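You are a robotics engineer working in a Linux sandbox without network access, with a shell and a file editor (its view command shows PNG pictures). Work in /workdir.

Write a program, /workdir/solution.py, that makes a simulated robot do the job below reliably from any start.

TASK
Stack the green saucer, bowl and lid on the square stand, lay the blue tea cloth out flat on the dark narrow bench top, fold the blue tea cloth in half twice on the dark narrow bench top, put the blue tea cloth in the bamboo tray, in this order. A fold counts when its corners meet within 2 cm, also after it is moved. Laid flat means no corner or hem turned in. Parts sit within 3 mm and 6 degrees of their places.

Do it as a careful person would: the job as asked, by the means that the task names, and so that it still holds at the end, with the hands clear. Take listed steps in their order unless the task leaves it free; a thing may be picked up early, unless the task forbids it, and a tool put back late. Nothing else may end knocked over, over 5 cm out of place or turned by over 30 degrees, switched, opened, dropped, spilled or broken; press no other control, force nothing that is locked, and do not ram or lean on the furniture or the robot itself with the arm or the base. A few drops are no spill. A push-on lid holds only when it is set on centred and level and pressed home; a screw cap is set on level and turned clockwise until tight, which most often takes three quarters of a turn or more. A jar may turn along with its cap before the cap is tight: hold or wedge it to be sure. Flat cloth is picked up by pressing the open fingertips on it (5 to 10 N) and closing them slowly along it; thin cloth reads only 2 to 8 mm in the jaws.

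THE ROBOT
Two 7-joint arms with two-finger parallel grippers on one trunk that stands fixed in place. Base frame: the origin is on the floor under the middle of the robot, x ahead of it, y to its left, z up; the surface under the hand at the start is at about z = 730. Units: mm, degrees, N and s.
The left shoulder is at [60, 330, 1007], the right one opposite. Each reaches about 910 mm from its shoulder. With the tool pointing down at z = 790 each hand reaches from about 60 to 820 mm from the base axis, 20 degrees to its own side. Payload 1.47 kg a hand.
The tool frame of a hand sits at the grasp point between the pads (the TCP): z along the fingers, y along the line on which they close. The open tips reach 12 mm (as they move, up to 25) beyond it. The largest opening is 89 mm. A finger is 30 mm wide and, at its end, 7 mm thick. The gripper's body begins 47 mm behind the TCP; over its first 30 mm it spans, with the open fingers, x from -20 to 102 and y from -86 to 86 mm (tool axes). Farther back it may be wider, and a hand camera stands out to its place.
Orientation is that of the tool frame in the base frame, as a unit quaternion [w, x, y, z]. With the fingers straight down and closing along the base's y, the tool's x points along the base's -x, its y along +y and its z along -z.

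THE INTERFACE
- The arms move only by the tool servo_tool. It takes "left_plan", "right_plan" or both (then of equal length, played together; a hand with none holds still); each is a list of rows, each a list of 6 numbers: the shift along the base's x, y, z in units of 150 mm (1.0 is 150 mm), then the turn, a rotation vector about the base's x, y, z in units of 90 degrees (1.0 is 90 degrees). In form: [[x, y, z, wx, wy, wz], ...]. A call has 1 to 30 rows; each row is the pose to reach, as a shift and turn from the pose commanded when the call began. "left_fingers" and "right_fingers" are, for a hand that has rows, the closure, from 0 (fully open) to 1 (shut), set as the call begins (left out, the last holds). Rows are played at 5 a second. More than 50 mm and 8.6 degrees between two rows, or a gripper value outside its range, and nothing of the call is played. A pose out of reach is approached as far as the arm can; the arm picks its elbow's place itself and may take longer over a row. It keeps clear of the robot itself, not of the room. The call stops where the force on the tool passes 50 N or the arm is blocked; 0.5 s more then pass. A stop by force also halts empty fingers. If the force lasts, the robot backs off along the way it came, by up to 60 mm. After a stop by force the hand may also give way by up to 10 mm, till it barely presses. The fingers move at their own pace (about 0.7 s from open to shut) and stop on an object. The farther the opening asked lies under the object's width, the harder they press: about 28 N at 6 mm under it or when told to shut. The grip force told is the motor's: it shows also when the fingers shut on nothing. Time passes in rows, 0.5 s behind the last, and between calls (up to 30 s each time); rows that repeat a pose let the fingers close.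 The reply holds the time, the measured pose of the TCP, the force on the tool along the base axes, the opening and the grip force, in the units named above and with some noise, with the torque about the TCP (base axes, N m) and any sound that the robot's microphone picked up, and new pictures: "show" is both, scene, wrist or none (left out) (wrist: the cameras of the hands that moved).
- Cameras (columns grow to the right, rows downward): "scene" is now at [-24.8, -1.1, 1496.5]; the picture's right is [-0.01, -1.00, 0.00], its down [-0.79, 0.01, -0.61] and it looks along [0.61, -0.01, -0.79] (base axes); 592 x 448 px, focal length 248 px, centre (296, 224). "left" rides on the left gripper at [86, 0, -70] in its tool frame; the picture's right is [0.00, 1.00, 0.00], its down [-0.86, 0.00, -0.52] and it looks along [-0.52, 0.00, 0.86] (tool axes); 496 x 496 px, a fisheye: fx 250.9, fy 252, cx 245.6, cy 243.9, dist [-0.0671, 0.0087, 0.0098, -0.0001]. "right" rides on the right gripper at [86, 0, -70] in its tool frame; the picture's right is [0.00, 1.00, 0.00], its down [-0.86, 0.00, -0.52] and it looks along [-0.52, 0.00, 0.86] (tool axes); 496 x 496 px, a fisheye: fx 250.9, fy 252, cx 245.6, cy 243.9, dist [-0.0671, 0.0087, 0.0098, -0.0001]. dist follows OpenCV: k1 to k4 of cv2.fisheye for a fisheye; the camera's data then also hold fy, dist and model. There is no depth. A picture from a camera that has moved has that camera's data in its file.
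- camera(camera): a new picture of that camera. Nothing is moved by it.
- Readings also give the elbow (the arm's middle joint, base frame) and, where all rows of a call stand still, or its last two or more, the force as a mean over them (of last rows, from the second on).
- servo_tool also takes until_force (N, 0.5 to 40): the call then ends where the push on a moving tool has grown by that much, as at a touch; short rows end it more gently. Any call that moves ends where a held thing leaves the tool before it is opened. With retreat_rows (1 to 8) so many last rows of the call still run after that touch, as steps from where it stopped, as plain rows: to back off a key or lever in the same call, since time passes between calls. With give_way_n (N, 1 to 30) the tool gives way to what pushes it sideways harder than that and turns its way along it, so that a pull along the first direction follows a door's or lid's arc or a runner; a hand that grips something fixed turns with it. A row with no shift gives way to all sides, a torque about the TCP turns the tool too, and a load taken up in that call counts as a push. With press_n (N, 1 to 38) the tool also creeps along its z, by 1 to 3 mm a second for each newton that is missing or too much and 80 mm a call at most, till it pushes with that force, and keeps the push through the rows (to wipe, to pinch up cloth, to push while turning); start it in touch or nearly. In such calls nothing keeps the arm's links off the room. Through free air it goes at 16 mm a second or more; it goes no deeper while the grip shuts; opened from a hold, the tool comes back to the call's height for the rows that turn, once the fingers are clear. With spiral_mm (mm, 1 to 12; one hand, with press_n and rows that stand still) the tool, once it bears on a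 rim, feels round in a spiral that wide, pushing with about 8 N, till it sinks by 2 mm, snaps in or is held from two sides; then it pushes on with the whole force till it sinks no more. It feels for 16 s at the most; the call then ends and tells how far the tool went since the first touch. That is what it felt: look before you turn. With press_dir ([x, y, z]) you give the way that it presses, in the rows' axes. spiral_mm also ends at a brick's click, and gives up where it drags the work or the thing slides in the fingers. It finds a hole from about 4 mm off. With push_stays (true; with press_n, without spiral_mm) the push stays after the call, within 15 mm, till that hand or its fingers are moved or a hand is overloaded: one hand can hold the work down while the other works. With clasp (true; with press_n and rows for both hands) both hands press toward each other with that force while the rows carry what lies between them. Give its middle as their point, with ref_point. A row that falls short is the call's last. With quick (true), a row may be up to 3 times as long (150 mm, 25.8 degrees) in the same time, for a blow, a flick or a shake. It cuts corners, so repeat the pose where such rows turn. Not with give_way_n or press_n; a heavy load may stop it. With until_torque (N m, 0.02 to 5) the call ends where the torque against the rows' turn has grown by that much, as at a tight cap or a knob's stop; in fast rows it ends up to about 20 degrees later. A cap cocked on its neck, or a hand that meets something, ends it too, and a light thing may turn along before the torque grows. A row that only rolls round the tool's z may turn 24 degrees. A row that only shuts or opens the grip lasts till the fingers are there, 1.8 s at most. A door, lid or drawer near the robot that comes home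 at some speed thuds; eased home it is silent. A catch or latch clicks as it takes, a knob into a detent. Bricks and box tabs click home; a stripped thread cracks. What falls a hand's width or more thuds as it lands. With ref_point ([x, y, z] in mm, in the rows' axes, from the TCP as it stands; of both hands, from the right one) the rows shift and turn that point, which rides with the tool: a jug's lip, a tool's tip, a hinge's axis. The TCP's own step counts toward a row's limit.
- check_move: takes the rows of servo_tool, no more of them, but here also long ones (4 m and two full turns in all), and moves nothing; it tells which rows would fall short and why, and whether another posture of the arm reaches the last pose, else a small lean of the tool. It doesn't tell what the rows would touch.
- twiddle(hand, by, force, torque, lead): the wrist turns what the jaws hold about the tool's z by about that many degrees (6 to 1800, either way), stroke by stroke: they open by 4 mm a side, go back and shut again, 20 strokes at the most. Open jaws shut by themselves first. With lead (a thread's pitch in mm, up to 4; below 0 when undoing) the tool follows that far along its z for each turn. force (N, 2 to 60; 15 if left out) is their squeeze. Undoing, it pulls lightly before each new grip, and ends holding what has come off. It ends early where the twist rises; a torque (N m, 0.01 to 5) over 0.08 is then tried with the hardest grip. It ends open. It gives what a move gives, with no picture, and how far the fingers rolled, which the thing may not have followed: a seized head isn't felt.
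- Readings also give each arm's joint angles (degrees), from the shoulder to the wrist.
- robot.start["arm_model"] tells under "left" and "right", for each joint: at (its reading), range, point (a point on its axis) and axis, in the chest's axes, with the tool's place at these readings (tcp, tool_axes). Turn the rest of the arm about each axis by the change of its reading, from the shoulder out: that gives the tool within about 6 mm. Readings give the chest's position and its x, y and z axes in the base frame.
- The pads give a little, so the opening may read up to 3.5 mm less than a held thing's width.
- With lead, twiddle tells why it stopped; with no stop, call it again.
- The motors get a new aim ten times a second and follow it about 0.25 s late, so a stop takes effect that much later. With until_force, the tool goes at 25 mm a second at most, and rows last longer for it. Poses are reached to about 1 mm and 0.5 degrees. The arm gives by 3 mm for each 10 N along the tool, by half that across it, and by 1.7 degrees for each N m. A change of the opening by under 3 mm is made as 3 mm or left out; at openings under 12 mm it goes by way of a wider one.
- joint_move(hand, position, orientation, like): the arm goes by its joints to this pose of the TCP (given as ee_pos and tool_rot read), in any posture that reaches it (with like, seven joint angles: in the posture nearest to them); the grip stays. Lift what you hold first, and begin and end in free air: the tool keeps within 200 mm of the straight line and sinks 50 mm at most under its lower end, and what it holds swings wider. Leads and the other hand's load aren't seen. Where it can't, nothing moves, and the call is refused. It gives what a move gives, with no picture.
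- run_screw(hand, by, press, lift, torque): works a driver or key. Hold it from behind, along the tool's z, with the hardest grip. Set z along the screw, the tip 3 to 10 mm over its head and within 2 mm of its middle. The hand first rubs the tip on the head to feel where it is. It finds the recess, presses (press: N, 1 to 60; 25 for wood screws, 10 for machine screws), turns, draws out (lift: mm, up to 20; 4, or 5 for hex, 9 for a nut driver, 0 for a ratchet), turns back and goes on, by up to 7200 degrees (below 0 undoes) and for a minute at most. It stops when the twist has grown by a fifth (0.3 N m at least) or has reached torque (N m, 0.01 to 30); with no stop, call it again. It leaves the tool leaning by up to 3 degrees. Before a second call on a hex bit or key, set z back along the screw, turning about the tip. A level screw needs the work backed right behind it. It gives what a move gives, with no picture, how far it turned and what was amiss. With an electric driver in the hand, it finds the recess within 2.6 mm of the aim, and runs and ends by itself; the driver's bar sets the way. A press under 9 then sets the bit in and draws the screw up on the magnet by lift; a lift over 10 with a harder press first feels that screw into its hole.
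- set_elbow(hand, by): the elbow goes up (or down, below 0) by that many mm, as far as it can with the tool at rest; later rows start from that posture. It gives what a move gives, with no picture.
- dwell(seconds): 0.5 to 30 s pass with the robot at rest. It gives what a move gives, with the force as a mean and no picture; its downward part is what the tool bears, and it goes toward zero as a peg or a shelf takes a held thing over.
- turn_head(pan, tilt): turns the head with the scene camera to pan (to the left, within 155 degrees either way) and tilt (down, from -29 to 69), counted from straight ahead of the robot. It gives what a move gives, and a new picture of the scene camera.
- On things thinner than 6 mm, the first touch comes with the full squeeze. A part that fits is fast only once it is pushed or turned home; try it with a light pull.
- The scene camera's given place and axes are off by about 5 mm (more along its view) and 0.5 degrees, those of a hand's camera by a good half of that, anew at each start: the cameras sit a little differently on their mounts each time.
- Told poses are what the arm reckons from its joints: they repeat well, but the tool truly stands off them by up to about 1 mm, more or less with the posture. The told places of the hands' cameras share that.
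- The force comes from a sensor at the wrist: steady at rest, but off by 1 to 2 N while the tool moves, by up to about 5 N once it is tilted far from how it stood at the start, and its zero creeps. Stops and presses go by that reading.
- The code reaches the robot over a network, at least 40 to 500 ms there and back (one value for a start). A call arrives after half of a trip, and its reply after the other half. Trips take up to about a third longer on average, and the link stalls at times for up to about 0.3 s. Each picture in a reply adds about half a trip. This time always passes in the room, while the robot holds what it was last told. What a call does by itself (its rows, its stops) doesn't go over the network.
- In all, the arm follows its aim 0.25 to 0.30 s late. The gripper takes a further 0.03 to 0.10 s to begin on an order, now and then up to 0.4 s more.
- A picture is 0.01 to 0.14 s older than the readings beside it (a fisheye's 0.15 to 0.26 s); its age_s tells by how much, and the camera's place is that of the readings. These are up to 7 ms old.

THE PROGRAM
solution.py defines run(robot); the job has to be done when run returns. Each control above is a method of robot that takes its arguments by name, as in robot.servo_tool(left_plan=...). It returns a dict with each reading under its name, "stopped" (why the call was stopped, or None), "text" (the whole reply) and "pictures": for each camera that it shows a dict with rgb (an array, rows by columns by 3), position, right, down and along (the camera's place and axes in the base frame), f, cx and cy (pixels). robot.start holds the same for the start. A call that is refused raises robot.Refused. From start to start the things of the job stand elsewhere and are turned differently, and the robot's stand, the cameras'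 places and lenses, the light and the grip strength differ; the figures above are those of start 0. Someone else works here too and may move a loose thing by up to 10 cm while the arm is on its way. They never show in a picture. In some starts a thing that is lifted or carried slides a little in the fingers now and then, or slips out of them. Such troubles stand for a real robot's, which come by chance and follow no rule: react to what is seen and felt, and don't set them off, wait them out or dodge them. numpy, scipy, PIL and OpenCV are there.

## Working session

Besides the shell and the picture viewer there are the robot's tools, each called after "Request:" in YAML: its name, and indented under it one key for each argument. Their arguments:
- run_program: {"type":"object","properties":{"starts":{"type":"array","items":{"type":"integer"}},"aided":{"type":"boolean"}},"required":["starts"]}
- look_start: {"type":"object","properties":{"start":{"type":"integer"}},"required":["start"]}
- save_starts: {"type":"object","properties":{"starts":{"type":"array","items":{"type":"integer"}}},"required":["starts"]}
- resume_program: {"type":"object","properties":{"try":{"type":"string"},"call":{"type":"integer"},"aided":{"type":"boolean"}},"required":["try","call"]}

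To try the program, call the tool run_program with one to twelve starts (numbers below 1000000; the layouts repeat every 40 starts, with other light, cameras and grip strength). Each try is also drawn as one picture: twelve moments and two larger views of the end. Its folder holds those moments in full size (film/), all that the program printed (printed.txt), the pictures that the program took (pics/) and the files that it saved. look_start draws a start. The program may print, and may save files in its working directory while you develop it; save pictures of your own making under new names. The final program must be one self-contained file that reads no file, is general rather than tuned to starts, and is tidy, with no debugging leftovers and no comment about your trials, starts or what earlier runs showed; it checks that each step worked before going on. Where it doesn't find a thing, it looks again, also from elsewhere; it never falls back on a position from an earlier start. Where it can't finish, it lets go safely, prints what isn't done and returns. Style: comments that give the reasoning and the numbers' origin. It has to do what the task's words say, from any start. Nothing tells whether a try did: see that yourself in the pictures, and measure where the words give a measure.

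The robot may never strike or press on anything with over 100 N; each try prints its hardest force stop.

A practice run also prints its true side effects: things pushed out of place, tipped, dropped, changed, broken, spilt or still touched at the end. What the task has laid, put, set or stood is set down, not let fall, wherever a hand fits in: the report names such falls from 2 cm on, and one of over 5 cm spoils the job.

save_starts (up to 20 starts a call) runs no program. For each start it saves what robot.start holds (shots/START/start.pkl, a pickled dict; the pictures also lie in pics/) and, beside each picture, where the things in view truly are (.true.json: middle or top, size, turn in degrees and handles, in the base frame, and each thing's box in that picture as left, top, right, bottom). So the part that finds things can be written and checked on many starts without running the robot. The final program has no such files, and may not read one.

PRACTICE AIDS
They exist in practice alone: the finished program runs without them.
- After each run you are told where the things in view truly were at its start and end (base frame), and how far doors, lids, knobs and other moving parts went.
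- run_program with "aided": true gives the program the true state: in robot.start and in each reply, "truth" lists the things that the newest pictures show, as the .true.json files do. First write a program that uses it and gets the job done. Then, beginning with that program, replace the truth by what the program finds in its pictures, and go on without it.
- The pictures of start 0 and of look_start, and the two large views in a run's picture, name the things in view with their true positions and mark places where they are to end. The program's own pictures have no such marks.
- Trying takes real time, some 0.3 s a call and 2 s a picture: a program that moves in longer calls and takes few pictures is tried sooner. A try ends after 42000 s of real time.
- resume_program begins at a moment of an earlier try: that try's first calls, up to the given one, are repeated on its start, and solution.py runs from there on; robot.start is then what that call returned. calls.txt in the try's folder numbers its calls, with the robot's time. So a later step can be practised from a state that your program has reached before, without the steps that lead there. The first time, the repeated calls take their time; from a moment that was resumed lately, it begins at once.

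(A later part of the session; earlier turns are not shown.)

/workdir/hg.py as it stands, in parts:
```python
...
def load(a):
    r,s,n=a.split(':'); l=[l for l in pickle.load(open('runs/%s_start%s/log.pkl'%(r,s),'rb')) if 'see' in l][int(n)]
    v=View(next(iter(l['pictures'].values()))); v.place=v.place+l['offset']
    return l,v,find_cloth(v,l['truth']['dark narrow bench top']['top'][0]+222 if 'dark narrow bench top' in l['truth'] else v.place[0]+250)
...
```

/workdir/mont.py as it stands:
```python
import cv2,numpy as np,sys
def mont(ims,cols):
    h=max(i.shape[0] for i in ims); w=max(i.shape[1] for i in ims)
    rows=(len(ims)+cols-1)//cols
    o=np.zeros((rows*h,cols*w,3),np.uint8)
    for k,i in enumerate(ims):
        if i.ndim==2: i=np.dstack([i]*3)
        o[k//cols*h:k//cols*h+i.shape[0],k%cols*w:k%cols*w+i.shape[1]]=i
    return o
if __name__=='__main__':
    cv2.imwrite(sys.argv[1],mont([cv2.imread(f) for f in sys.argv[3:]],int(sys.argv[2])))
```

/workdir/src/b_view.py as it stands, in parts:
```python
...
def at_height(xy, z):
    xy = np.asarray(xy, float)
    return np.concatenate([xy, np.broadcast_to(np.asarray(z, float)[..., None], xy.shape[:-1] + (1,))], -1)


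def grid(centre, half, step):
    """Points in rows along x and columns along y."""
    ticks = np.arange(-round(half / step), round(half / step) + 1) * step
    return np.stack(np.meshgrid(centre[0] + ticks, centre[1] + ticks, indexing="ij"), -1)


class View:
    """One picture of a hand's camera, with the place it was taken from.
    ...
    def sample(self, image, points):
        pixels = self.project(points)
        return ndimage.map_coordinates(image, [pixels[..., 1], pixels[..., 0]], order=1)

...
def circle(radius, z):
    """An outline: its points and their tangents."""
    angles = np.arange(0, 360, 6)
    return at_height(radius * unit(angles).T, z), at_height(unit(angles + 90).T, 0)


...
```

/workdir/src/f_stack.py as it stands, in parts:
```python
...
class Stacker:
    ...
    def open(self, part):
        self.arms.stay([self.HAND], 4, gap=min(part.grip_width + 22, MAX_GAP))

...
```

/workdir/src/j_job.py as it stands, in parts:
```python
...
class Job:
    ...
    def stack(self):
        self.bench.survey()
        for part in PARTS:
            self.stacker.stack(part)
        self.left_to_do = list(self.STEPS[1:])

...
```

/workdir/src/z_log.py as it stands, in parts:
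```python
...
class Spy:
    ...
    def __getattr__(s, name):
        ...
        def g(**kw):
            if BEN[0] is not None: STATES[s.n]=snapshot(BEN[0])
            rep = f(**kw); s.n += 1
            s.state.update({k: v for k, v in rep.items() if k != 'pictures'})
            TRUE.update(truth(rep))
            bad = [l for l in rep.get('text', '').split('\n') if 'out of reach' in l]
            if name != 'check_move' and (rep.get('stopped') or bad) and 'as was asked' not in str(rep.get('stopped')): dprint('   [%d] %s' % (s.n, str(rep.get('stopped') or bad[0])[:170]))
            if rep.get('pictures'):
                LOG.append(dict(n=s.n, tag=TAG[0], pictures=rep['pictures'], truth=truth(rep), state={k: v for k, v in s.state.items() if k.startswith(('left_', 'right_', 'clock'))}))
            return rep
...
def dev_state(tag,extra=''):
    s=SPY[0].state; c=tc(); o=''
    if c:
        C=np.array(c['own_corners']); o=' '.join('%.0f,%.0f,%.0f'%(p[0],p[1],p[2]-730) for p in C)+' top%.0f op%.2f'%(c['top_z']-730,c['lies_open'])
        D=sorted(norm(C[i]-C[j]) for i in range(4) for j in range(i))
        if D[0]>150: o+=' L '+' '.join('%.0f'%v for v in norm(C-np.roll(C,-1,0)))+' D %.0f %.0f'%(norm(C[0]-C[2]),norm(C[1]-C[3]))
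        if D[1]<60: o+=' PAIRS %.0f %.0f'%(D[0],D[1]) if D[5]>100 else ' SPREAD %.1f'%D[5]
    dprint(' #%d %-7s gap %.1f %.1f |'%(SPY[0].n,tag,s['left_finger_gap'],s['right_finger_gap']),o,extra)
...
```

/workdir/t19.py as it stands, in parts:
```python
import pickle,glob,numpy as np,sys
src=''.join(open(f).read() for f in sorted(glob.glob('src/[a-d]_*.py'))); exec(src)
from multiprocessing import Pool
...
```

Request:
run_program:
  starts: [1,3,14,35,5,28,4,7,8,10,17,21]
  aided: true

```text
start 1: the program ran to its end; ended at 557 s after 266 calls; force stops 0; side effects: none; picture: runs/076_start1/film.png
truly, at the start (base frame, mm): square brewing stand middle [482.0, 231.0, 737.0], turned -56.0 degrees; green saucer middle [543.0, 388.0, 739.0], turned 115.0 degrees; brewing bowl middle [338.0, 314.0, 753.0], turned 161.0 degrees; brewing bowl lid middle [320.0, 195.0, 743.0], turned -113.0 degrees; blue tea cloth middle [406.0, 15.0, 746.0], its own corners [[394.0, -30.0, 731.0], [380.0, 67.0, 732.0], [483.0, 100.0, 731.0], [424.0, -120.0, 731.0]], 35% lying open; dark narrow bench top top [424.0, -265.0, 730.0], turned -90.0 degrees; cloth tray top [400.0, -255.0, 735.0], turned -90.0 degrees; bamboo tray middle [400.0, -255.0, 739.0], turned -90.0 degrees
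truly, at the end (base frame, mm): square brewing stand middle [482.0, 231.0, 737.0], turned -56.0 degrees; green saucer middle [482.0, 231.0, 748.0], turned 160.0 degrees; brewing bowl middle [481.0, 231.0, 767.0], turned 161.0 degrees; brewing bowl lid middle [481.0, 231.0, 797.0], turned -113.0 degrees; blue tea cloth middle [381.0, -9.0, 734.0], its own corners [[501.0, -150.0, 731.0], [488.0, 97.0, 743.0], [223.0, 91.0, 734.0], [387.0, 30.0, 731.0]], 65% lying open; dark narrow bench top top [424.0, -265.0, 730.0], turned -90.0 degrees; cloth tray top [400.0, -255.0, 735.0], turned -90.0 degrees; upper lantern storey middle [310.0, -455.0, 750.0], turned -90.0 degrees; large lantern roof middle [435.0, -500.0, 753.0], turned -90.0 degrees; finished pagoda lantern middle [578.0, -530.0, 869.0], turned -90.0 degrees; bamboo tray middle [400.0, -255.0, 739.0], turned -90.0 degrees; lantern floor middle [310.0, -555.0, 745.0], turned -90.0 degrees; lantern plinth middle [440.0, -680.0, 748.0], turned -90.0 degrees; frog finial middle [300.0, -670.0, 746.0], turned -90.0 degrees
Spreading the cloth: the fingers did not get down to the cloth; looking again.
Stopping: dev bound.
Not done: lay the cloth flat; fold the cloth twice; put the cloth in the tray.

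start 3: the program ran to its end; ended at 652 s after 349 calls; force stops 0; side effects: none; picture: runs/076_start3/film.png
truly, at the start (base frame, mm): square brewing stand middle [500.0, 213.0, 737.0], turned 87.0 degrees; green saucer middle [555.0, 359.0, 739.0], turned -66.0 degrees; brewing bowl middle [322.0, 198.0, 753.0], turned 87.0 degrees; brewing bowl lid middle [343.0, 411.0, 743.0], turned 29.0 degrees; blue tea cloth middle [510.0, 43.0, 748.0], its own corners [[496.0, -15.0, 731.0], [488.0, 99.0, 731.0], [565.0, 133.0, 731.0], [536.0, -85.0, 731.0]], 32% lying open; dark narrow bench top top [424.0, -265.0, 730.0], turned -90.0 degrees; cloth tray top [400.0, -255.0, 735.0], turned -90.0 degrees; bamboo tray middle [400.0, -255.0, 739.0], turned -90.0 degrees
truly, at the end (base frame, mm): square brewing stand middle [500.0, 213.0, 737.0], turned 87.0 degrees; green saucer middle [499.0, 213.0, 748.0], turned -7.0 degrees; brewing bowl middle [499.0, 213.0, 767.0], turned 87.0 degrees; brewing bowl lid middle [499.0, 213.0, 797.0], turned 29.0 degrees; blue tea cloth middle [255.0, -15.0, 733.0], its own corners [[318.0, -82.0, 732.0], [317.0, -83.0, 732.0], [315.0, -90.0, 731.0], [318.0, -74.0, 734.0]], 27% lying open; dark narrow bench top top [424.0, -265.0, 730.0], turned -90.0 degrees; cloth tray top [400.0, -255.0, 735.0], turned -90.0 degrees; bamboo tray middle [400.0, -255.0, 739.0], turned -90.0 degrees; lotus bud middle [327.0, 712.0, 796.0], turned -90.0 degrees; small pink petal middle [258.0, 731.0, 769.0], turned 0.0 degrees; small pink petal middle [188.0, 697.0, 769.0], turned 0.0 degrees
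Folding the cloth: out of reach; looking again.
Folding the cloth: out of reach; looking again.
Folding the cloth: out of reach; looking again.
Folding the cloth: out of reach; looking again.
Folding the cloth: out of reach; looking again.
Stopping: dev bound.
Not done: put the cloth in the tray.

start 14: the program ran to its end; ended at 604 s after 324 calls; force stops 0; side effects: none; picture: runs/076_start14/film.png
truly, at the start (base frame, mm): square brewing stand middle [450.0, 235.0, 737.0], turned 70.0 degrees; green saucer middle [540.0, 384.0, 739.0], turned -53.0 degrees; brewing bowl middle [341.0, 385.0, 753.0], turned 80.0 degrees; brewing bowl lid middle [280.0, 249.0, 743.0], turned 8.0 degrees; blue tea cloth middle [492.0, 17.0, 746.0], its own corners [[465.0, -48.0, 731.0], [453.0, 80.0, 732.0], [569.0, 110.0, 737.0], [497.0, -110.0, 731.0]], 34% lying open; dark narrow bench top top [424.0, -265.0, 730.0], turned -90.0 degrees; cloth tray top [400.0, -255.0, 735.0], turned -90.0 degrees; bamboo tray middle [400.0, -255.0, 739.0], turned -90.0 degrees
truly, at the end (base frame, mm): square brewing stand middle [450.0, 235.0, 737.0], turned 70.0 degrees; green saucer middle [451.0, 235.0, 748.0], turned -14.0 degrees; brewing bowl middle [451.0, 235.0, 767.0], turned 80.0 degrees; brewing bowl lid middle [450.0, 236.0, 797.0], turned 8.0 degrees; blue tea cloth middle [253.0, -12.0, 733.0], its own corners [[313.0, -76.0, 731.0], [314.0, -72.0, 731.0], [311.0, -83.0, 732.0], [314.0, -86.0, 731.0]], 26% lying open; dark narrow bench top top [424.0, -265.0, 730.0], turned -90.0 degrees; cloth tray top [400.0, -255.0, 735.0], turned -90.0 degrees; bamboo tray middle [400.0, -255.0, 739.0], turned -90.0 degrees; lotus bud middle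 [327.0, 712.0, 796.0], turned -90.0 degrees; small pink petal middle [258.0, 731.0, 769.0], turned 0.0 degrees; small pink petal middle [188.0, 697.0, 769.0], turned 0.0 degrees
Folding the cloth: out of reach; looking again.
Folding the cloth: out of reach; looking again.
Folding the cloth: out of reach; looking again.
Folding the cloth: out of reach; looking again.
Folding the cloth: out of reach; looking again.
Stopping: dev bound.
Not done: put the cloth in the tray.

start 35: the program ran to its end; ended at 938 s after 439 calls; force stops 0; side effects: none; picture: runs/076_start35/film.png
truly, at the start (base frame, mm): square brewing stand middle [365.0, 161.0, 737.0], turned 158.0 degrees; green saucer middle [505.0, 395.0, 739.0], turned -130.0 degrees; brewing bowl middle [338.0, 474.0, 753.0], turned 42.0 degrees; brewing bowl lid middle [362.0, 310.0, 743.0], turned 84.0 degrees; blue tea cloth middle [571.0, 38.0, 747.0], its own corners [[573.0, -5.0, 731.0], [548.0, 92.0, 731.0], [624.0, 138.0, 731.0], [610.0, -95.0, 731.0]], 35% lying open; dark narrow bench top top [474.0, -215.0, 730.0], turned -90.0 degrees; cloth tray top [450.0, -205.0, 735.0], turned -90.0 degrees; bamboo tray middle [450.0, -205.0, 739.0], turned -90.0 degrees; upper lantern storey middle [360.0, -405.0, 750.0], turned -90.0 degrees; large lantern roof middle [485.0, -450.0, 753.0], turned -90.0 degrees; finished pagoda lantern middle [627.0, -480.0, 869.0], turned -90.0 degrees
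truly, at the end (base frame, mm): square brewing stand middle [362.0, 163.0, 737.0], turned 158.0 degrees; green saucer middle [361.0, 163.0, 748.0], turned -130.0 degrees; brewing bowl middle [361.0, 163.0, 767.0], turned 42.0 degrees; brewing bowl lid middle [361.0, 163.0, 797.0], turned 84.0 degrees; blue tea cloth middle [448.0, -204.0, 739.0], its own corners [[511.0, -138.0, 743.0], [516.0, -140.0, 736.0], [515.0, -141.0, 736.0], [460.0, -136.0, 736.0]], 26% lying open; dark narrow bench top top [474.0, -215.0, 730.0], turned -90.0 degrees; cloth tray top [450.0, -205.0, 735.0], turned -90.0 degrees; upper lantern storey middle [360.0, -405.0, 750.0], turned -90.0 degrees; large lantern roof middle [485.0, -450.0, 753.0], turned -90.0 degrees; lantern floor middle [360.0, -505.0, 745.0], turned -90.0 degrees; finished pagoda lantern middle [627.0, -480.0, 869.0], turned -90.0 degrees; bamboo tray middle [450.0, -205.0, 739.0], turned -90.0 degrees; frog finial middle [350.0, -620.0, 746.0], turned -90.0 degrees; lantern plinth middle [489.0, -630.0, 748.0], turned -90.0 degrees; lotus bud middle [377.0, 762.0, 796.0], turned -90.0 degrees; red candle middle [360.0, -740.0, 742.0], turned -90.0 degrees
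The job is done.

start 5: the program ran to its end; ended at 576 s after 267 calls; force stops 0; side effects: none; picture: runs/076_start5/film.png
truly, at the start (base frame, mm): square brewing stand middle [564.0, 241.0, 737.0], turned 133.0 degrees; green saucer middle [523.0, 412.0, 739.0], turned -14.0 degrees; brewing bowl middle [396.0, 398.0, 753.0], turned -38.0 degrees; brewing bowl lid middle [372.0, 276.0, 743.0], turned -160.0 degrees; blue tea cloth middle [547.0, -3.0, 748.0], its own corners [[526.0, -46.0, 733.0], [513.0, 74.0, 731.0], [614.0, 91.0, 731.0], [568.0, -135.0, 731.0]], 35% lying open; dark narrow bench top top [524.0, -265.0, 730.0], turned -90.0 degrees; cloth tray top [500.0, -255.0, 735.0], turned -90.0 degrees; bamboo tray middle [500.0, -255.0, 739.0], turned -90.0 degrees
truly, at the end (base frame, mm): square brewing stand middle [564.0, 241.0, 737.0], turned 133.0 degrees; green saucer middle [564.0, 240.0, 748.0], turned -64.0 degrees; brewing bowl middle [563.0, 240.0, 767.0], turned -38.0 degrees; brewing bowl lid middle [564.0, 240.0, 797.0], turned -160.0 degrees; blue tea cloth middle [503.0, -253.0, 738.0], its own corners [[571.0, -187.0, 737.0], [568.0, -189.0, 737.0], [568.0, -187.0, 736.0], [563.0, -187.0, 738.0]], 26% lying open; dark narrow bench top top [524.0, -265.0, 730.0], turned -90.0 degrees; cloth tray top [500.0, -255.0, 735.0], turned -90.0 degrees; upper lantern storey middle [410.0, -455.0, 750.0], turned -90.0 degrees; bamboo tray middle [500.0, -255.0, 739.0], turned -90.0 degrees; lantern floor middle [410.0, -555.0, 745.0], turned -90.0 degrees; large lantern roof middle [535.0, -500.0, 753.0], turned -90.0 degrees; finished pagoda lantern middle [677.0, -530.0, 869.0], turned -90.0 degrees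; lotus bud middle [427.0, 712.0, 796.0], turned -90.0 degrees; frog finial middle [400.0, -670.0, 746.0], turned -90.0 degrees; small pink petal middle [288.0, 697.0, 769.0], turned 0.0 degrees; lantern plinth middle [539.0, -680.0, 748.0], turned -90.0 degrees
The job is done.

start 28: the program ran to its end; ended at 481 s after 239 calls; force stops 0; side effects: none; picture: runs/076_start28/film.png
truly, at the start (base frame, mm): square brewing stand middle [609.0, 201.0, 737.0], turned -91.0 degrees; green saucer middle [582.0, 374.0, 739.0], turned -70.0 degrees; brewing bowl middle [359.0, 417.0, 753.0], turned -128.0 degrees; brewing bowl lid middle [356.0, 217.0, 743.0], turned -105.0 degrees; blue tea cloth middle [485.0, 44.0, 747.0], its own corners [[496.0, 1.0, 731.0], [459.0, 94.0, 732.0], [512.0, 139.0, 731.0], [547.0, -81.0, 731.0]], 32% lying open; dark narrow bench top top [524.0, -265.0, 730.0], turned -90.0 degrees; cloth tray top [500.0, -255.0, 735.0], turned -90.0 degrees; bamboo tray middle [500.0, -255.0, 739.0], turned -90.0 degrees
truly, at the end (base frame, mm): square brewing stand middle [609.0, 201.0, 737.0], turned -91.0 degrees; green saucer middle [609.0, 201.0, 748.0], turned -70.0 degrees; brewing bowl middle [608.0, 202.0, 767.0], turned -128.0 degrees; brewing bowl lid middle [608.0, 201.0, 797.0], turned -105.0 degrees; blue tea cloth middle [499.0, -258.0, 738.0], its own corners [[563.0, -193.0, 737.0], [567.0, -196.0, 736.0], [569.0, -198.0, 736.0], [556.0, -191.0, 737.0]], 26% lying open; dark narrow bench top top [524.0, -265.0, 730.0], turned -90.0 degrees; cloth tray top [500.0, -255.0, 735.0], turned -90.0 degrees; upper lantern storey middle [410.0, -455.0, 750.0], turned -90.0 degrees; lantern floor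 middle [410.0, -555.0, 745.0], turned -90.0 degrees; bamboo tray middle [500.0, -255.0, 739.0], turned -90.0 degrees; large lantern roof middle [535.0, -500.0, 753.0], turned -90.0 degrees; finished pagoda lantern middle [678.0, -530.0, 869.0], turned -90.0 degrees; lotus bud middle [427.0, 713.0, 796.0], turned -90.0 degrees; frog finial middle [400.0, -670.0, 746.0], turned -90.0 degrees; small pink petal middle [288.0, 697.0, 769.0], turned 0.0 degrees; lantern plinth middle [540.0, -680.0, 748.0], turned -90.0 degrees
The job is done.

start 4: the program ran to its end; ended at 527 s after 248 calls; force stops 0; side effects: none; picture: runs/076_start4/film.png
truly, at the start (base frame, mm): square brewing stand middle [576.0, 270.0, 737.0], turned 6.0 degrees; green saucer middle [664.0, 407.0, 739.0], turned 100.0 degrees; brewing bowl middle [414.0, 398.0, 753.0], turned -10.0 degrees; brewing bowl lid middle [348.0, 291.0, 743.0], turned 38.0 degrees; blue tea cloth middle [550.0, 13.0, 746.0], its own corners [[522.0, -42.0, 731.0], [506.0, 76.0, 732.0], [651.0, 80.0, 731.0], [545.0, -110.0, 731.0]], 32% lying open; dark narrow bench top top [524.0, -265.0, 730.0], turned -90.0 degrees; cloth tray top [500.0, -255.0, 735.0], turned -90.0 degrees; bamboo tray middle [500.0, -255.0, 739.0], turned -90.0 degrees; upper lantern storey middle [410.0, -455.0, 750.0], turned -90.0 degrees; large lantern roof middle [535.0, -500.0, 753.0], turned -90.0 degrees; finished pagoda lantern middle [678.0, -530.0, 869.0], turned -90.0 degrees; lantern floor middle [410.0, -555.0, 745.0], turned -90.0 degrees
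truly, at the end (base frame, mm): square brewing stand middle [576.0, 270.0, 737.0], turned 6.0 degrees; green saucer middle [576.0, 269.0, 748.0], turned 166.0 degrees; brewing bowl middle [576.0, 269.0, 767.0], turned -11.0 degrees; brewing bowl lid middle [576.0, 269.0, 797.0], turned 38.0 degrees; blue tea cloth middle [501.0, -253.0, 738.0], its own corners [[566.0, -186.0, 736.0], [560.0, -186.0, 736.0], [559.0, -190.0, 746.0], [566.0, -189.0, 746.0]], 27% lying open; dark narrow bench top top [524.0, -265.0, 730.0], turned -90.0 degrees; cloth tray top [500.0, -255.0, 735.0], turned -90.0 degrees; upper lantern storey middle [410.0, -455.0, 750.0], turned -90.0 degrees; lantern floor middle [410.0, -555.0, 745.0], turned -90.0 degrees; bamboo tray middle [500.0, -255.0, 739.0], turned -90.0 degrees; large lantern roof middle [535.0, -500.0, 753.0], turned -90.0 degrees; finished pagoda lantern middle [678.0, -530.0, 869.0], turned -90.0 degrees; lotus bud middle [427.0, 713.0, 796.0], turned -90.0 degrees; frog finial middle [400.0, -670.0, 746.0], turned -90.0 degrees; small pink petal middle [288.0, 697.0, 769.0], turned 0.0 degrees; lantern plinth middle [540.0, -680.0, 748.0], turned -90.0 degrees
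The job is done.

start 7: the program ran to its end; ended at 704 s after 363 calls; force stops 0; side effects: none; picture: runs/076_start7/film.png
truly, at the start (base frame, mm): square brewing stand middle [561.0, 273.0, 737.0], turned 167.0 degrees; green saucer middle [544.0, 406.0, 739.0], turned 86.0 degrees; brewing bowl middle [437.0, 424.0, 753.0], turned 61.0 degrees; brewing bowl lid middle [374.0, 246.0, 743.0], turned 68.0 degrees; blue tea cloth middle [604.0, 49.0, 749.0], its own corners [[589.0, 2.0, 731.0], [595.0, 115.0, 731.0], [607.0, 71.0, 773.0], [619.0, -70.0, 731.0]], 24% lying open; dark narrow bench top top [524.0, -265.0, 730.0], turned -90.0 degrees; cloth tray top [500.0, -255.0, 735.0], turned -90.0 degrees; bamboo tray middle [500.0, -255.0, 739.0], turned -90.0 degrees
truly, at the end (base frame, mm): square brewing stand middle [561.0, 273.0, 737.0], turned 167.0 degrees; green saucer middle [561.0, 274.0, 748.0], turned 46.0 degrees; brewing bowl middle [561.0, 274.0, 767.0], turned 62.0 degrees; brewing bowl lid middle [561.0, 275.0, 797.0], turned 68.0 degrees; blue tea cloth middle [501.0, -251.0, 739.0], its own corners [[561.0, -187.0, 739.0], [562.0, -190.0, 737.0], [567.0, -190.0, 736.0], [564.0, -199.0, 736.0]], 25% lying open; dark narrow bench top top [524.0, -265.0, 730.0], turned -90.0 degrees; cloth tray top [500.0, -255.0, 735.0], turned -90.0 degrees; bamboo tray middle [500.0, -255.0, 739.0], turned -90.0 degrees; upper lantern storey middle [410.0, -455.0, 750.0], turned -90.0 degrees; large lantern roof middle [535.0, -500.0, 753.0], turned -90.0 degrees; finished pagoda lantern middle [678.0, -530.0, 869.0], turned -90.0 degrees; lantern floor middle [410.0, -555.0, 745.0], turned -90.0 degrees; lotus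 bud middle [427.0, 713.0, 796.0], turned -90.0 degrees; small pink petal middle [288.0, 697.0, 769.0], turned 0.0 degrees; small pink petal middle [358.0, 731.0, 769.0], turned 0.0 degrees
The folds are not neat; laying the cloth flat again.
Stopping: dev bound.
Not done: put the cloth in the tray.

start 8: the program ran to its end; ended at 583 s after 277 calls; force stops 0; side effects: none; picture: runs/076_start8/film.png
truly, at the start (base frame, mm): square brewing stand middle [477.0, 238.0, 737.0], turned 65.0 degrees; green saucer middle [620.0, 374.0, 739.0], turned 11.0 degrees; brewing bowl middle [379.0, 415.0, 753.0], turned -63.0 degrees; brewing bowl lid middle [335.0, 225.0, 743.0], turned -44.0 degrees; blue tea cloth middle [535.0, -15.0, 750.0], its own corners [[518.0, -64.0, 735.0], [502.0, 53.0, 732.0], [539.0, 30.0, 781.0], [559.0, -119.0, 731.0]], 24% lying open; dark narrow bench top top [524.0, -265.0, 730.0], turned -90.0 degrees; cloth tray top [500.0, -255.0, 735.0], turned -90.0 degrees; bamboo tray middle [500.0, -255.0, 739.0], turned -90.0 degrees; upper lantern storey middle [410.0, -455.0, 750.0], turned -90.0 degrees; lotus bud middle [427.0, 712.0, 796.0], turned -90.0 degrees
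truly, at the end (base frame, mm): square brewing stand middle [477.0, 238.0, 737.0], turned 65.0 degrees; green saucer middle [477.0, 238.0, 748.0], turned 11.0 degrees; brewing bowl middle [476.0, 239.0, 767.0], turned -63.0 degrees; brewing bowl lid middle [476.0, 239.0, 797.0], turned -44.0 degrees; blue tea cloth middle [499.0, -254.0, 737.0], its own corners [[561.0, -187.0, 739.0], [560.0, -188.0, 738.0], [565.0, -187.0, 736.0], [559.0, -184.0, 736.0]], 27% lying open; dark narrow bench top top [524.0, -265.0, 730.0], turned -90.0 degrees; cloth tray top [500.0, -255.0, 735.0], turned -90.0 degrees; upper lantern storey middle [410.0, -455.0, 750.0], turned -90.0 degrees; lantern floor middle [410.0, -555.0, 745.0], turned -90.0 degrees; bamboo tray middle [500.0, -255.0, 739.0], turned -90.0 degrees; large lantern roof middle [535.0, -500.0, 753.0], turned -90.0 degrees; finished pagoda lantern middle [677.0, -530.0, 869.0], turned -90.0 degrees; lotus bud middle [427.0, 712.0, 796.0], turned -90.0 degrees; frog finial middle [400.0, -670.0, 746.0], turned -90.0 degrees; small pink petal middle [288.0, 697.0, 769.0], turned 0.0 degrees; lantern plinth middle [539.0, -680.0, 748.0], turned -90.0 degrees
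The job is done.

start 10: the program ran to its end; ended at 557 s after 267 calls; force stops 0; side effects: none; picture: runs/076_start10/film.png
truly, at the start (base frame, mm): square brewing stand middle [607.0, 270.0, 737.0], turned 23.0 degrees; green saucer middle [586.0, 449.0, 739.0], turned -70.0 degrees; brewing bowl middle [383.0, 388.0, 753.0], turned 5.0 degrees; brewing bowl lid middle [444.0, 269.0, 743.0], turned -145.0 degrees; blue tea cloth middle [504.0, 3.0, 746.0], its own corners [[521.0, -26.0, 731.0], [468.0, 58.0, 731.0], [574.0, 94.0, 731.0], [561.0, -113.0, 731.0]], 32% lying open; dark narrow bench top top [524.0, -265.0, 730.0], turned -90.0 degrees; cloth tray top [500.0, -255.0, 735.0], turned -90.0 degrees; bamboo tray middle [500.0, -255.0, 739.0], turned -90.0 degrees; upper lantern storey middle [410.0, -455.0, 750.0], turned -90.0 degrees
truly, at the end (base frame, mm): square brewing stand middle [607.0, 270.0, 737.0], turned 23.0 degrees; green saucer middle [607.0, 270.0, 748.0], turned -66.0 degrees; brewing bowl middle [607.0, 270.0, 767.0], turned 9.0 degrees; brewing bowl lid middle [607.0, 270.0, 797.0], turned -145.0 degrees; blue tea cloth middle [497.0, -256.0, 738.0], its own corners [[564.0, -188.0, 739.0], [560.0, -190.0, 738.0], [554.0, -189.0, 740.0], [557.0, -188.0, 740.0]], 27% lying open; dark narrow bench top top [524.0, -265.0, 730.0], turned -90.0 degrees; cloth tray top [500.0, -255.0, 735.0], turned -90.0 degrees; upper lantern storey middle [410.0, -455.0, 750.0], turned -90.0 degrees; bamboo tray middle [500.0, -255.0, 739.0], turned -90.0 degrees; lantern floor middle [410.0, -555.0, 745.0], turned -90.0 degrees; large lantern roof middle [535.0, -500.0, 753.0], turned -90.0 degrees; finished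 pagoda lantern middle [678.0, -530.0, 869.0], turned -90.0 degrees; lotus bud middle [427.0, 713.0, 796.0], turned -90.0 degrees; frog finial middle [400.0, -670.0, 746.0], turned -90.0 degrees; small pink petal middle [288.0, 697.0, 769.0], turned 0.0 degrees; lantern plinth middle [540.0, -680.0, 748.0], turned -90.0 degrees
The job is done.

start 17: the program ran to its end; ended at 544 s after 262 calls; force stops 0; side effects: none; picture: runs/076_start17/film.png
truly, at the start (base frame, mm): square brewing stand middle [572.0, 254.0, 737.0], turned 31.0 degrees; green saucer middle [604.0, 427.0, 739.0], turned 78.0 degrees; brewing bowl middle [405.0, 380.0, 753.0], turned 19.0 degrees; brewing bowl lid middle [383.0, 149.0, 743.0], turned -162.0 degrees; blue tea cloth middle [542.0, 0.0, 746.0], its own corners [[549.0, -44.0, 731.0], [512.0, 57.0, 731.0], [573.0, 97.0, 731.0], [598.0, -124.0, 731.0]], 32% lying open; dark narrow bench top top [524.0, -265.0, 730.0], turned -90.0 degrees; cloth tray top [500.0, -255.0, 735.0], turned -90.0 degrees; bamboo tray middle [500.0, -255.0, 739.0], turned -90.0 degrees; upper lantern storey middle [410.0, -455.0, 750.0], turned -90.0 degrees; lotus bud middle [427.0, 713.0, 796.0], turned -90.0 degrees
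truly, at the end (base frame, mm): square brewing stand middle [572.0, 254.0, 737.0], turned 31.0 degrees; green saucer middle [572.0, 253.0, 748.0], turned 80.0 degrees; brewing bowl middle [572.0, 254.0, 767.0], turned 19.0 degrees; brewing bowl lid middle [572.0, 255.0, 797.0], turned -165.0 degrees; blue tea cloth middle [500.0, -254.0, 738.0], its own corners [[567.0, -187.0, 736.0], [560.0, -186.0, 735.0], [560.0, -190.0, 742.0], [565.0, -190.0, 741.0]], 27% lying open; dark narrow bench top top [524.0, -265.0, 730.0], turned -90.0 degrees; cloth tray top [500.0, -255.0, 735.0], turned -90.0 degrees; upper lantern storey middle [410.0, -455.0, 750.0], turned -90.0 degrees; lantern floor middle [410.0, -555.0, 745.0], turned -90.0 degrees; bamboo tray middle [500.0, -255.0, 739.0], turned -90.0 degrees; large lantern roof middle [535.0, -500.0, 753.0], turned -90.0 degrees; finished pagoda lantern middle [678.0, -530.0, 869.0], turned -90.0 degrees; lotus bud middle [427.0, 713.0, 796.0], turned -90.0 degrees; frog finial middle [400.0, -670.0, 746.0], turned -90.0 degrees; small pink petal middle [288.0, 697.0, 769.0], turned 0.0 degrees; lantern plinth middle [540.0, -680.0, 748.0], turned -90.0 degrees
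The job is done.

start 21: the program ran to its end; ended at 562 s after 277 calls; force stops 0; side effects: none; picture: runs/076_start21/film.png
truly, at the start (base frame, mm): square brewing stand middle [568.0, 308.0, 737.0], turned 66.0 degrees; green saucer middle [569.0, 467.0, 739.0], turned -79.0 degrees; brewing bowl middle [385.0, 394.0, 753.0], turned -31.0 degrees; brewing bowl lid middle [370.0, 127.0, 743.0], turned 80.0 degrees; blue tea cloth middle [607.0, 5.0, 747.0], its own corners [[606.0, -50.0, 731.0], [589.0, 57.0, 731.0], [666.0, 95.0, 731.0], [645.0, -113.0, 731.0]], 30% lying open; dark narrow bench top top [524.0, -265.0, 730.0], turned -90.0 degrees; cloth tray top [500.0, -255.0, 735.0], turned -90.0 degrees; lotus bud middle [427.0, 712.0, 796.0], turned -90.0 degrees; small pink petal middle [288.0, 697.0, 769.0], turned 0.0 degrees; small pink petal middle [358.0, 731.0, 769.0], turned 0.0 degrees; small pink petal middle [288.0, 765.0, 769.0], turned 0.0 degrees; small pink petal middle [358.0, 799.0, 769.0], turned 0.0 degrees; petal rack middle [353.0, 765.0, 740.0], turned -90.0 degrees; small pink petal middle [288.0, 833.0, 769.0], turned 0.0 degrees; seed pod middle [428.0, 825.0, 771.0], turned 90.0 degrees; bamboo tray middle [500.0, -255.0, 739.0], turned -90.0 degrees
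truly, at the end (base frame, mm): square brewing stand middle [568.0, 308.0, 737.0], turned 66.0 degrees; green saucer middle [569.0, 308.0, 748.0], turned -89.0 degrees; brewing bowl middle [568.0, 308.0, 767.0], turned -31.0 degrees; brewing bowl lid middle [567.0, 307.0, 797.0], turned 82.0 degrees; blue tea cloth middle [502.0, -254.0, 738.0], its own corners [[564.0, -188.0, 736.0], [561.0, -187.0, 735.0], [562.0, -188.0, 740.0], [566.0, -187.0, 739.0]], 27% lying open; dark narrow bench top top [524.0, -265.0, 730.0], turned -90.0 degrees; cloth tray top [500.0, -255.0, 735.0], turned -90.0 degrees; upper lantern storey middle [410.0, -455.0, 750.0], turned -90.0 degrees; bamboo tray middle [500.0, -255.0, 739.0], turned -90.0 degrees; lantern floor middle [410.0, -555.0, 745.0], turned -90.0 degrees; large lantern roof middle [535.0, -500.0, 753.0], turned -90.0 degrees; finished pagoda lantern middle [677.0, -530.0, 869.0], turned -90.0 degrees; lotus bud middle [427.0, 712.0, 796.0], turned -90.0 degrees; frog finial middle [400.0, -670.0, 746.0], turned -90.0 degrees; small pink petal middle [288.0, 697.0, 769.0], turned 0.0 degrees; lantern plinth middle [539.0, -680.0, 748.0], turned -90.0 degrees
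The job is done.
```

```bash
cd /workdir; python3 sm.py 076; for s in 35 7; do echo == $s; grep -v -e pairs -e awkward runs/076_start$s/dev.txt | tail -22 | cut -c1-190; done
```

```text
076:1 #71 e199 w308 .35 fetch .36 pull .51 LAY <the fingers did not get d> .41 LAY .48 LAY .41 fetch .45 LAY .59 LAY .65 END#266  0.0/0 1.0/0 1.0/0 real 1562 | Not done: lay the cloth flat; fold the c
076:3 #71 e199 w310 .32 fetch .36 pull .52 LAY .87 .89 fetch .95 .96 .99 1. h10 P5/11 P4/12 P4/12 g1.9 S16 S16 <out of reach> S16 <out of reach> S16 <out of reach> S16 <out of reach> S16 <out of reach> END#349  1.0/0 1.0/0 1.0/0 real 1164 | Not done: put the cloth in the tray.
076:4 #71 e302 w364 .32 fetch .34 pull .50 LAY .90 LAY .97 .98 h6 P3/4 P3/5 g2.0 S10 S10 g2.4 S12 END#248  1.0/0 1.0/0 1.0/0 real 1230 | The job is done.
076:5 #71 e299 w315 .35 fetch .38 pull .54 LAY .94 .97 .98 1. h5 P2/3 P3/3 g1.9 S7 S7 S6 g2.6 S8 END#267  1.0/0 1.4/0 1.0/0 real 1157 | The job is done.
076:7 #71 e296 w361 .24 fetch .28 pull .42 LAY .70 LAY .95 .96 .96 .97 h8 P4/9 P5/11 g2.0 S11 S11 g7.5 S21 S15 S13 S12 S13 S13 S13 S12 <SPOILT> END#363  1.0/0 1.0/0 2.0/0 real 1438 | Not done: put the cloth in the tray.
076:8 #71 e297 w318 .24 fetch .29 pull .46 LAY .85 fetch .86 LAY .96 .98 h6 P1/5 P1/4 g1.9 S6 S5 S5 g7.7 S6 END#277  0.0/0 1.4/0 1.4/0 real 1286 | The job is done.
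076:10 #71 e298 w350 .32 fetch .33 pull .37 LAY .77 LAY .96 .99 h8 P2/5 P4/5 P3/5 g2.4 S5 S5 g2.4 S10 END#267  0.0/0 0.0/0 0.0/0 real 1216 | The job is done.
076:14 #71 e197 w317 .34 fetch .36 pull .52 LAY .91 LAY .97 h4 P4/4 P3/4 P3/3 g11.2 S14 S14 <out of reach> S14 <out of reach> S14 <out of reach> S14 <out of reach> S14 <out of reach> END#324  1.0/0 1.0/0 1.0/0 real 1167 | Not done: put the cloth in the tray.
076:17 #73 e297 w332 .32 fetch .32 pull .38 LAY .86 pull .92 LAY .95 h6 P5/7 P5/7 g2.8 S10 S11 g2.4 S9 END#262  1.0/0 0.0/0 1.0/0 real 1221 | The job is done.
076:21 #82 e299 w388 .30 fetch .31 pull .37 LAY .81 LAY .98 1. h5 P3/4 P4/4 P4/4 g1.9 S9 S9 g2.4 S6 END#277  1.0/0 0.0/0 1.4/0 real 1233 | The job is done.
076:28 #71 e299 w300 .32 pull .43 LAY .93 .96 .99 h5 P3/4 P3/4 g2.4 S7 S7 S7 g2.4 S14 END#239  0.0/0 1.4/0 1.0/0 real 1065 | The job is done.
076:35 #76 e248 w193 pushed [ 4. -2.] 68 .35 fetch .32 pull .47 LAY .93 pull .96 .98 h16 .98 h16 .98 h16 .98 h15 .98 LAY .99 .99 .99 h13 .99 h13 1. h12 1. h11 P1/11 P1/11 g2.3 S9 S9 S9 g7.6 S56 pushed [-3.  2.] 67 END#439  1.0/0 1.0/0 1.0/0 real 1723 | The job is done.
== 35
   over 13.0 yaw -3.1
 #358 up11    gap 27.2 86.0 | 247,114,8 252,114,12 518,101,1 519,101,1 top18 op0.50 PAIRS 1 6 lean 28
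 #365 shut    gap 27.2 2.3 | 251,114,12 254,114,15 518,101,1 519,101,1 top25 op0.49 PAIRS 1 4 
 #366 pinched gap 27.2 2.0 | 249,112,17 256,114,22 518,101,1 519,101,1 top32 op0.49 PAIRS 1 9 
 #367 over    gap 27.2 2.0 | 512,99,21 518,94,19 519,101,1 520,100,1 top28 op0.26 SPREAD 21.6 moved end 494.3 lean [-10.    0.5]
 #372 see     gap 27.2 40.0 | 517,100,10 521,99,2 518,101,1 520,100,1 top15 op0.26 SPREAD 9.5 | d 147 142 w 144 143 dent 5.7
   over -128.4 yaw -2.4
 #383 see     gap 27.2 70.0 | 365,-33,10 363,-37,2 366,-34,1 365,-36,1 top13 op0.26 SPREAD 9.5 | d 128 117 w 142 144 dent 4.7
   out of tray 228
   over 18.6 yaw -4.3
 #395 see     gap 27.2 70.0 | 370,-28,10 368,-32,2 370,-29,1 370,-31,1 top13 op0.27 SPREAD 9.5 | d 122 122 w 141 144 dent 4.9
   out of tray 224
   over 19.2 yaw 0.3
 #406 up19    gap 27.2 88.4 | 371,-28,10 369,-32,2 371,-29,1 371,-31,1 top23 op0.26 SPREAD 9.5 lean 28
 #413 shut    gap 27.2 7.6 | 369,-27,10 368,-31,2 370,-29,1 370,-30,1 top23 op0.26 SPREAD 9.5 
 #414 pinched gap 27.2 2.3 | 372,-27,10 370,-32,2 373,-29,1 372,-31,1 top38 op0.24 SPREAD 9.8 
 #415 hang    gap 27.2 2.3 | 339,-20,46 327,-17,45 321,-15,41 314,-12,40 top185 op0.08 SPREAD 26.9 
 #417 in      gap 27.2 2.3 | 511,-138,14 515,-141,6 515,-141,6 460,-136,6 top38 op0.25 SPREAD 55.2 
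 #422 see     gap 27.2 23.6 | 511,-138,13 516,-140,6 515,-141,6 460,-136,6 top32 op0.26 SPREAD 56.1 | d 144 135 w 141 138 dent 5.5
   out of tray -15
   pushed [-3.  2.] 67
 #439 END     gap 85.1 23.6 | 511,-138,13 516,-140,6 515,-141,6 460,-136,6 top32 op0.26 SPREAD 56.1 stack 1.0/0 1.0/0 1.0/0 real 1723
== 7
 #263 shut    gap 26.8 7.5 | 412,-53,9 410,-54,5 411,-58,2 415,-60,1 top23 op0.25 SPREAD 11.0 
 #264 pinched gap 26.8 2.9 | 418,-53,9 416,-54,5 416,-58,2 421,-60,1 top37 op0.24 SPREAD 11.0 
 #265 hang    gap 26.8 2.9 | 396,-51,52 389,-51,52 382,-52,51 375,-45,42 top187 op0.07 SPREAD 24.0 
 #267 in      gap 26.8 2.9 | 557,-194,8 558,-197,7 564,-198,6 563,-213,14 top39 op0.23 SPREAD 20.8 
 #274 see     gap 26.8 23.7 | 557,-193,8 558,-196,7 564,-198,6 563,-212,15 top26 op0.26 SPREAD 21.1 | d 145 134 w 146 132 dent 7.4
   out of tray -14
 #286 see     gap 26.8 69.9 | 559,-188,8 560,-190,7 566,-191,6 565,-202,10 top26 op0.25 SPREAD 15.4 | d 145 135 w 146 133 dent 6.8
   out of tray -17
 #298 see     gap 26.8 69.9 | 559,-187,9 561,-190,7 566,-191,6 562,-200,6 top26 op0.25 SPREAD 13.7 | d 145 134 w 145 134 dent 7.7
   out of tray -17
 #310 see     gap 26.8 69.9 | 560,-188,9 561,-190,7 566,-191,6 562,-200,6 top26 op0.25 SPREAD 12.5 | d 146 134 w 145 134 dent 7.5
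   out of tray -17
 #322 see     gap 26.8 69.9 | 560,-187,9 561,-190,7 566,-191,6 563,-200,6 top26 op0.25 SPREAD 13.7 | d 146 135 w 145 134 dent 7.8
   out of tray -17
 #334 see     gap 26.8 69.9 | 560,-187,9 561,-190,7 567,-191,6 563,-200,6 top26 op0.25 SPREAD 13.7 | d 146 134 w 145 135 dent 8.0
   out of tray -17
 #346 see     gap 26.8 69.9 | 560,-187,9 562,-190,7 567,-191,6 564,-200,6 top26 op0.25 SPREAD 13.9 | d 144 135 w 145 134 dent 7.0
   out of tray -17
 #358 see     gap 26.8 69.9 | 561,-187,9 562,-190,7 567,-190,6 564,-199,6 top26 op0.25 SPREAD 12.7 | d 146 135 w 145 134 dent 7.6
   out of tray -17
  !! SPOILT
 #363 END     gap 40.0 40.0 | 561,-187,9 562,-190,7 567,-190,6 564,-199,6 top26 op0.25 SPREAD 12.7 stack 1.0/0 1.0/0 2.0/0 real 1438
```

```bash
cd /workdir && for s in 3 1; do echo == $s; sed -n '/STACKED/,$p' runs/076_start$s/dev.txt | grep -v -e pairs -e awkward | head -42 | cut -c1-190; done; grep -h '   x ' runs/076_start*/dev.txt | sort | uniq -c
```

```text
== 3
STACKED #71 edge 199 lane -159 151 stack 1.0/0 1.0/0 1.0/0
 #75 see     gap 40.4 88.8 | 496,-15,1 488,99,1 565,133,1 536,-85,1 top62 op0.32 | d 132 217 w 157 156 dent 31.4
  fetch [-184.  -29.] 0
 #83 see     gap 54.8 88.8 | 314,-49,1 308,71,1 417,106,1 342,-115,1 top53 op0.36 | d 203 132 w 170 191 dent 28.1
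  pull [408.  84. 294.] [ 348.  -91. -144.] to 270
 #95 see     gap 0.0 0.0 | 267,-91,2 299,49,1 438,134,1 429,-137,1 top46 op0.52 | d 176 235 w 158 269 dent 21.0
  take [394. 108.  98.   0.   0.] [ 386. -107. -283.    0.    0.]
 #102 pinched gap 2.4 1.9 | 262,-96,2 300,48,1 411,135,8 407,-134,1 top46 op0.46 
 #104 taut    gap 2.4 1.9 | 337,-125,50 343,123,79 369,130,283 356,-141,242 top283 op0.14 L 250 206 274 194 D 347 311 
   x 3 lean 10
 #119 opened  gap 48.8 48.0 | 187,-133,-110 188,123,-92 323,133,1 363,-134,0 top18 op0.53 L 257 164 270 208 D 319 324 
 #125 see     gap 48.4 48.0 | 210,-142,2 226,128,10 449,132,1 487,-134,1 top17 op0.87 L 271 223 269 277 D 364 370 | d 225 294 w 274 270 dent 11.3
 #137 see     gap 0.0 0.0 | 239,-100,2 294,161,11 527,132,1 504,-138,1 top14 op0.89 L 267 235 271 268 D 370 366 | d 245 271 w 268 277 dent 7.3
  fetch [-40. -16.] 10
 #145 see     gap 55.2 0.0 | 219,-134,1 241,135,11 494,133,1 494,-137,1 top12 op0.95 L 270 253 270 275 D 383 372 | d 265 282 w 276 272 dent 5.4
 #157 see     gap 0.0 0.0 | 226,-129,2 246,136,11 511,133,1 496,-139,1 top12 op0.96 L 266 265 272 270 D 387 372 | d 278 276 w 269 277 dent 5.0
 #169 see     gap 0.0 0.0 | 224,-132,2 241,140,10 509,131,1 500,-145,1 top10 op0.99 L 273 268 276 276 D 388 385 | d 277 281 w 277 280 dent 3.9
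 #180 see     gap 0.0 0.0 | 222,-134,1 241,140,10 511,133,1 499,-143,1 top10 op1.00 L 275 270 276 277 D 393 383 | d 280 281 w 279 281 dent 3.4
   heights [ 6.  2.  3. 10.]
 #191 pinched gap 1.9 1.9 | 238,-134,1 257,139,10 496,133,1 482,-143,1 top21 op0.88 L 274 239 276 244 D 371 361 
 #192 up      gap 1.9 1.9 | 328,-143,45 332,129,49 349,136,47 338,-140,46 top184 op0.08 PAIRS 10 18 
 #194 drawn   gap 1.9 1.9 | 249,-145,2 251,128,10 250,137,2 249,-141,1 top24 op0.49 PAIRS 4 12 
 #200 see     gap 27.1 26.8 | 248,-145,3 250,128,9 250,136,2 249,-141,1 top9 op0.50 PAIRS 5 11 | d 142 142 w 284 278 dent 5.4
   over 93.8 yaw 0.0
 #209 see     gap 27.1 70.0 | 183,46,2 448,76,10 455,78,1 186,46,0 top10 op0.51 PAIRS 4 12 | d 259 277 w 143 141 dent 3.1
   over 16.1 yaw 7.3
 #217 see     gap 27.1 70.0 | 191,60,3 460,62,10 468,64,1 194,59,1 top10 op0.50 PAIRS 4 12 | d 269 273 w 142 141 dent 3.9
   over 12.1 yaw 1.4
   [226] right hand out of reach, approached as far as the arm can: row 10 (row 10: the arm would meet the robot's body; short by 7.0 mm and 0.0 degrees)
 #228 up9     gap 27.1 86.0 | 199,59,22 460,62,10 468,64,1 198,58,15 top28 op0.48 PAIRS 7 12 lean 14
 #235 shut    gap 27.1 1.9 | 205,59,27 460,62,10 468,64,1 202,57,20 top29 op0.47 PAIRS 8 12 
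 #236 pinched gap 27.1 1.9 | 211,60,37 460,62,10 468,64,1 207,58,31 top39 op0.46 PAIRS 7 12 
 #237 over    gap 27.1 1.9 | 460,64,15 462,63,7 470,63,2 453,63,12 top19 op0.26 SPREAD 19.7 moved end 447.4 lean [-10.   -0.3]
 #242 see     gap 27.1 40.0 | 462,66,2 462,65,2 470,63,1 454,65,4 top20 op0.27 SPREAD 16.4 | d 146 145 w 149 139 dent 3.8
   over -130.0 yaw -0.0
 #254 see     gap 27.1 70.0 | 318,-82,2 317,-83,2 315,-90,1 318,-74,4 top20 op0.27 SPREAD 16.6 | d 128 119 w 143 146 dent 3.7
   out of tray 226
   over 18.0 yaw -3.2
   [266] right hand out of reach, approached as far as the arm can: row 7 (row 7: the arm would meet the robot's body; short by 5.0 mm and 0.0 degrees)
   [267] right hand out of reach, approached as far as the arm can: row 3 (row 3: the arm would meet the robot's body; short by 4.0 mm and 0.0 degrees)
   [268] right hand out of reach, approached as far as the arm can: row 1 (row 1: the arm would meet the robot's body; short by 5.0 mm and 0.0 degrees)
  !! out of reach
== 1
STACKED #71 edge 199 lane -159 149 stack 0.0/0 1.0/0 1.0/0
 #75 see     gap 40.3 88.9 | 394,-30,1 380,67,2 483,100,1 424,-120,1 top58 op0.35 | d 220 176 w 266 63 dent 53.8
  fetch [-81.   4.] 0
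 #83 see     gap 55.1 88.9 | 322,-25,1 304,72,2 431,96,1 344,-115,1 top49 op0.36 | d 205 131 w 166 194 dent 31.8
  pull [417.  77. 275.] [ 349.  -90. -311.] to 270
 #95 see     gap 0.0 0.0 | 340,-89,1 283,46,1 440,129,1 434,-141,1 top47 op0.51 | d 225 180 w 149 282 dent 21.9
  take [396. 103.  98.   0.   0.] [ 389. -112. -280.    0.    0.]
 #101 pinched gap 2.3 2.1 | 331,-104,1 282,42,1 430,127,1 421,-139,1 top46 op0.50 
 #103 taut    gap 2.3 2.1 | 338,-141,66 366,101,82 357,128,230 383,-129,241 top282 op0.15 L 244 151 259 181 D 316 280 
   x 3 lean 10
  !! the fingers did not get down to the cloth
 #134 see     gap 40.3 40.0 | 169,23,-41 306,-58,2 455,17,1 304,-39,1 top32 op0.41 | d 320 165 w 166 147 dent 24.5
  take [217.  -3. 175.   0.   0.] [ 436.  -34. -187.    0.    0.]
 #140 pinched gap 2.1 2.3 | 189,5,-41 309,-59,2 456,7,1 308,-40,1 top25 op0.34 
 #142 taut    gap 2.1 2.3 | 315,133,228 309,-64,161 358,-171,227 322,-11,115 top284 op0.17 
   x 3 lean 10
 #157 opened  gap 48.4 45.2 | 342,134,1 215,-43,4 302,-163,29 185,-7,-35 top35 op0.46 
 #163 see     gap 48.1 48.1 | 463,133,1 330,-36,3 430,-164,33 278,2,1 top37 op0.48 | d 285 193 w 286 189 dent 30.9
  take [414.  97.  66.   0.   0.] [ 419. -108. -250.    0.    0.]
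 #169 pinched gap 2.1 2.3 | 450,141,1 326,-35,1 461,-165,34 290,-4,1 top38 op0.40 
 #171 taut    gap 2.1 2.3 | 341,163,230 342,-29,83 382,-179,259 339,8,162 top289 op0.13 
   x 3 lean 10
 #186 opened  gap 48.1 48.4 | 318,130,15 174,-30,-21 291,-158,1 200,10,2 top25 op0.40 
 #192 see     gap 47.6 48.1 | 441,131,11 289,-27,12 402,-156,3 321,12,2 top29 op0.41 | d 193 192 w 92 352 dent 25.9
  fetch [-44.   7.] -135
 #205 see     gap 47.6 55.1 | 487,-130,16 382,107,12 194,13,-16 423,58,1 top26 op0.45 | d 210 305 w 80 401 dent 107.4
  take [349.  77. 117.   0.   0.] [ 437. -122. -244.    0.    0.]
 #211 pinched gap 2.1 2.1 | 468,-139,18 361,87,25 194,45,-9 425,52,1 top25 op0.37 
 #213 taut    gap 2.1 2.1 | 374,-148,268 371,110,240 352,120,81 376,51,240 top282 op0.17 
   x 3 lean 10
 #228 opened  gap 48.1 48.4 | 363,-146,1 375,111,6 188,112,-91 322,59,5 top18 op0.49 
 #234 see     gap 48.1 48.1 | 485,-146,8 495,110,13 231,125,9 442,59,2 top22 op0.59 | d 311 242 w 180 291 dent 39.1
  take [452. 104.  83.   0.   0.] [ 438.  -99. -269.   -0.    6.]
 #240 pinched gap 2.1 2.3 | 462,-151,1 485,112,13 251,125,8 459,53,15 top23 op0.51 
 #242 taut    gap 2.1 2.3 | 374,-160,257 368,105,238 331,87,69 341,41,264 top290 op0.14 
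   x 3 lean 10
 #258 opened  gap 48.1 48.4 | 379,-148,7 367,98,7 185,80,-92 267,28,1 top22 op0.51 
 #264 see     gap 48.1 48.1 | 501,-150,1 488,97,13 223,91,4 387,30,1 top21 op0.65 | d 296 299 w 122 299 dent 35.0
 #266 END     gap 40.0 40.0 | 501,-150,1 488,97,13 223,91,4 387,30,1 top21 op0.65 stack 0.0/0 1.0/0 1.0/0 real 1562
      8    x 3 lean 10
     11    x 3 lean 15
      5    x 3 lean 20
```

```bash
cd /workdir && python3 - <<'E'
import pickle,cv2,numpy as np
from mont import mont
exec(''.join(open(f).read() for f in sorted(__import__('glob').glob('src/[a-d]_*.py'))))
ims=[]
for s in (35,7,28,4,10,5,8,17):
    L=[l for l in pickle.load(open('runs/076_start%d/log.pkl'%s,'rb')) if 'see' in l]
    L=[l for l in L if l['see']>735 and l['truth'].get('blue tea cloth') and l['truth']['blue tea cloth']['centre'][1]<-150]
    l=L[0]; v=View(next(iter(l['pictures'].values()))); v.place=v.place+l['offset']
    t=l['truth']['blue tea cloth']; c=np.array(t['centre'][:2]); half=100; size=380
    g=at_height(grid(c,half,2*half/size),738)[::-1,::-1]
    im=np.stack([v.sample(v.rgb[...,k],g) for k in(2,1,0)],-1).clip(0,255).astype(np.uint8).copy()
    px=lambda p:tuple(int(x) for x in ((c[1]+half-p[1])*size/2/half,(c[0]+half-p[0])*size/2/half))
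    for i,p in enumerate(np.array(t['own_corners'],float)): cv2.circle(im,px(p),2,(0,0,255),-1)
    cv2.putText(im,str(s),(3,13),0,.45,(255,255,255),1); ims.append(cv2.resize(im,(size,size)))
cv2.imwrite('v/a.png',mont(ims,4))
E
```

```text
(no output)
```

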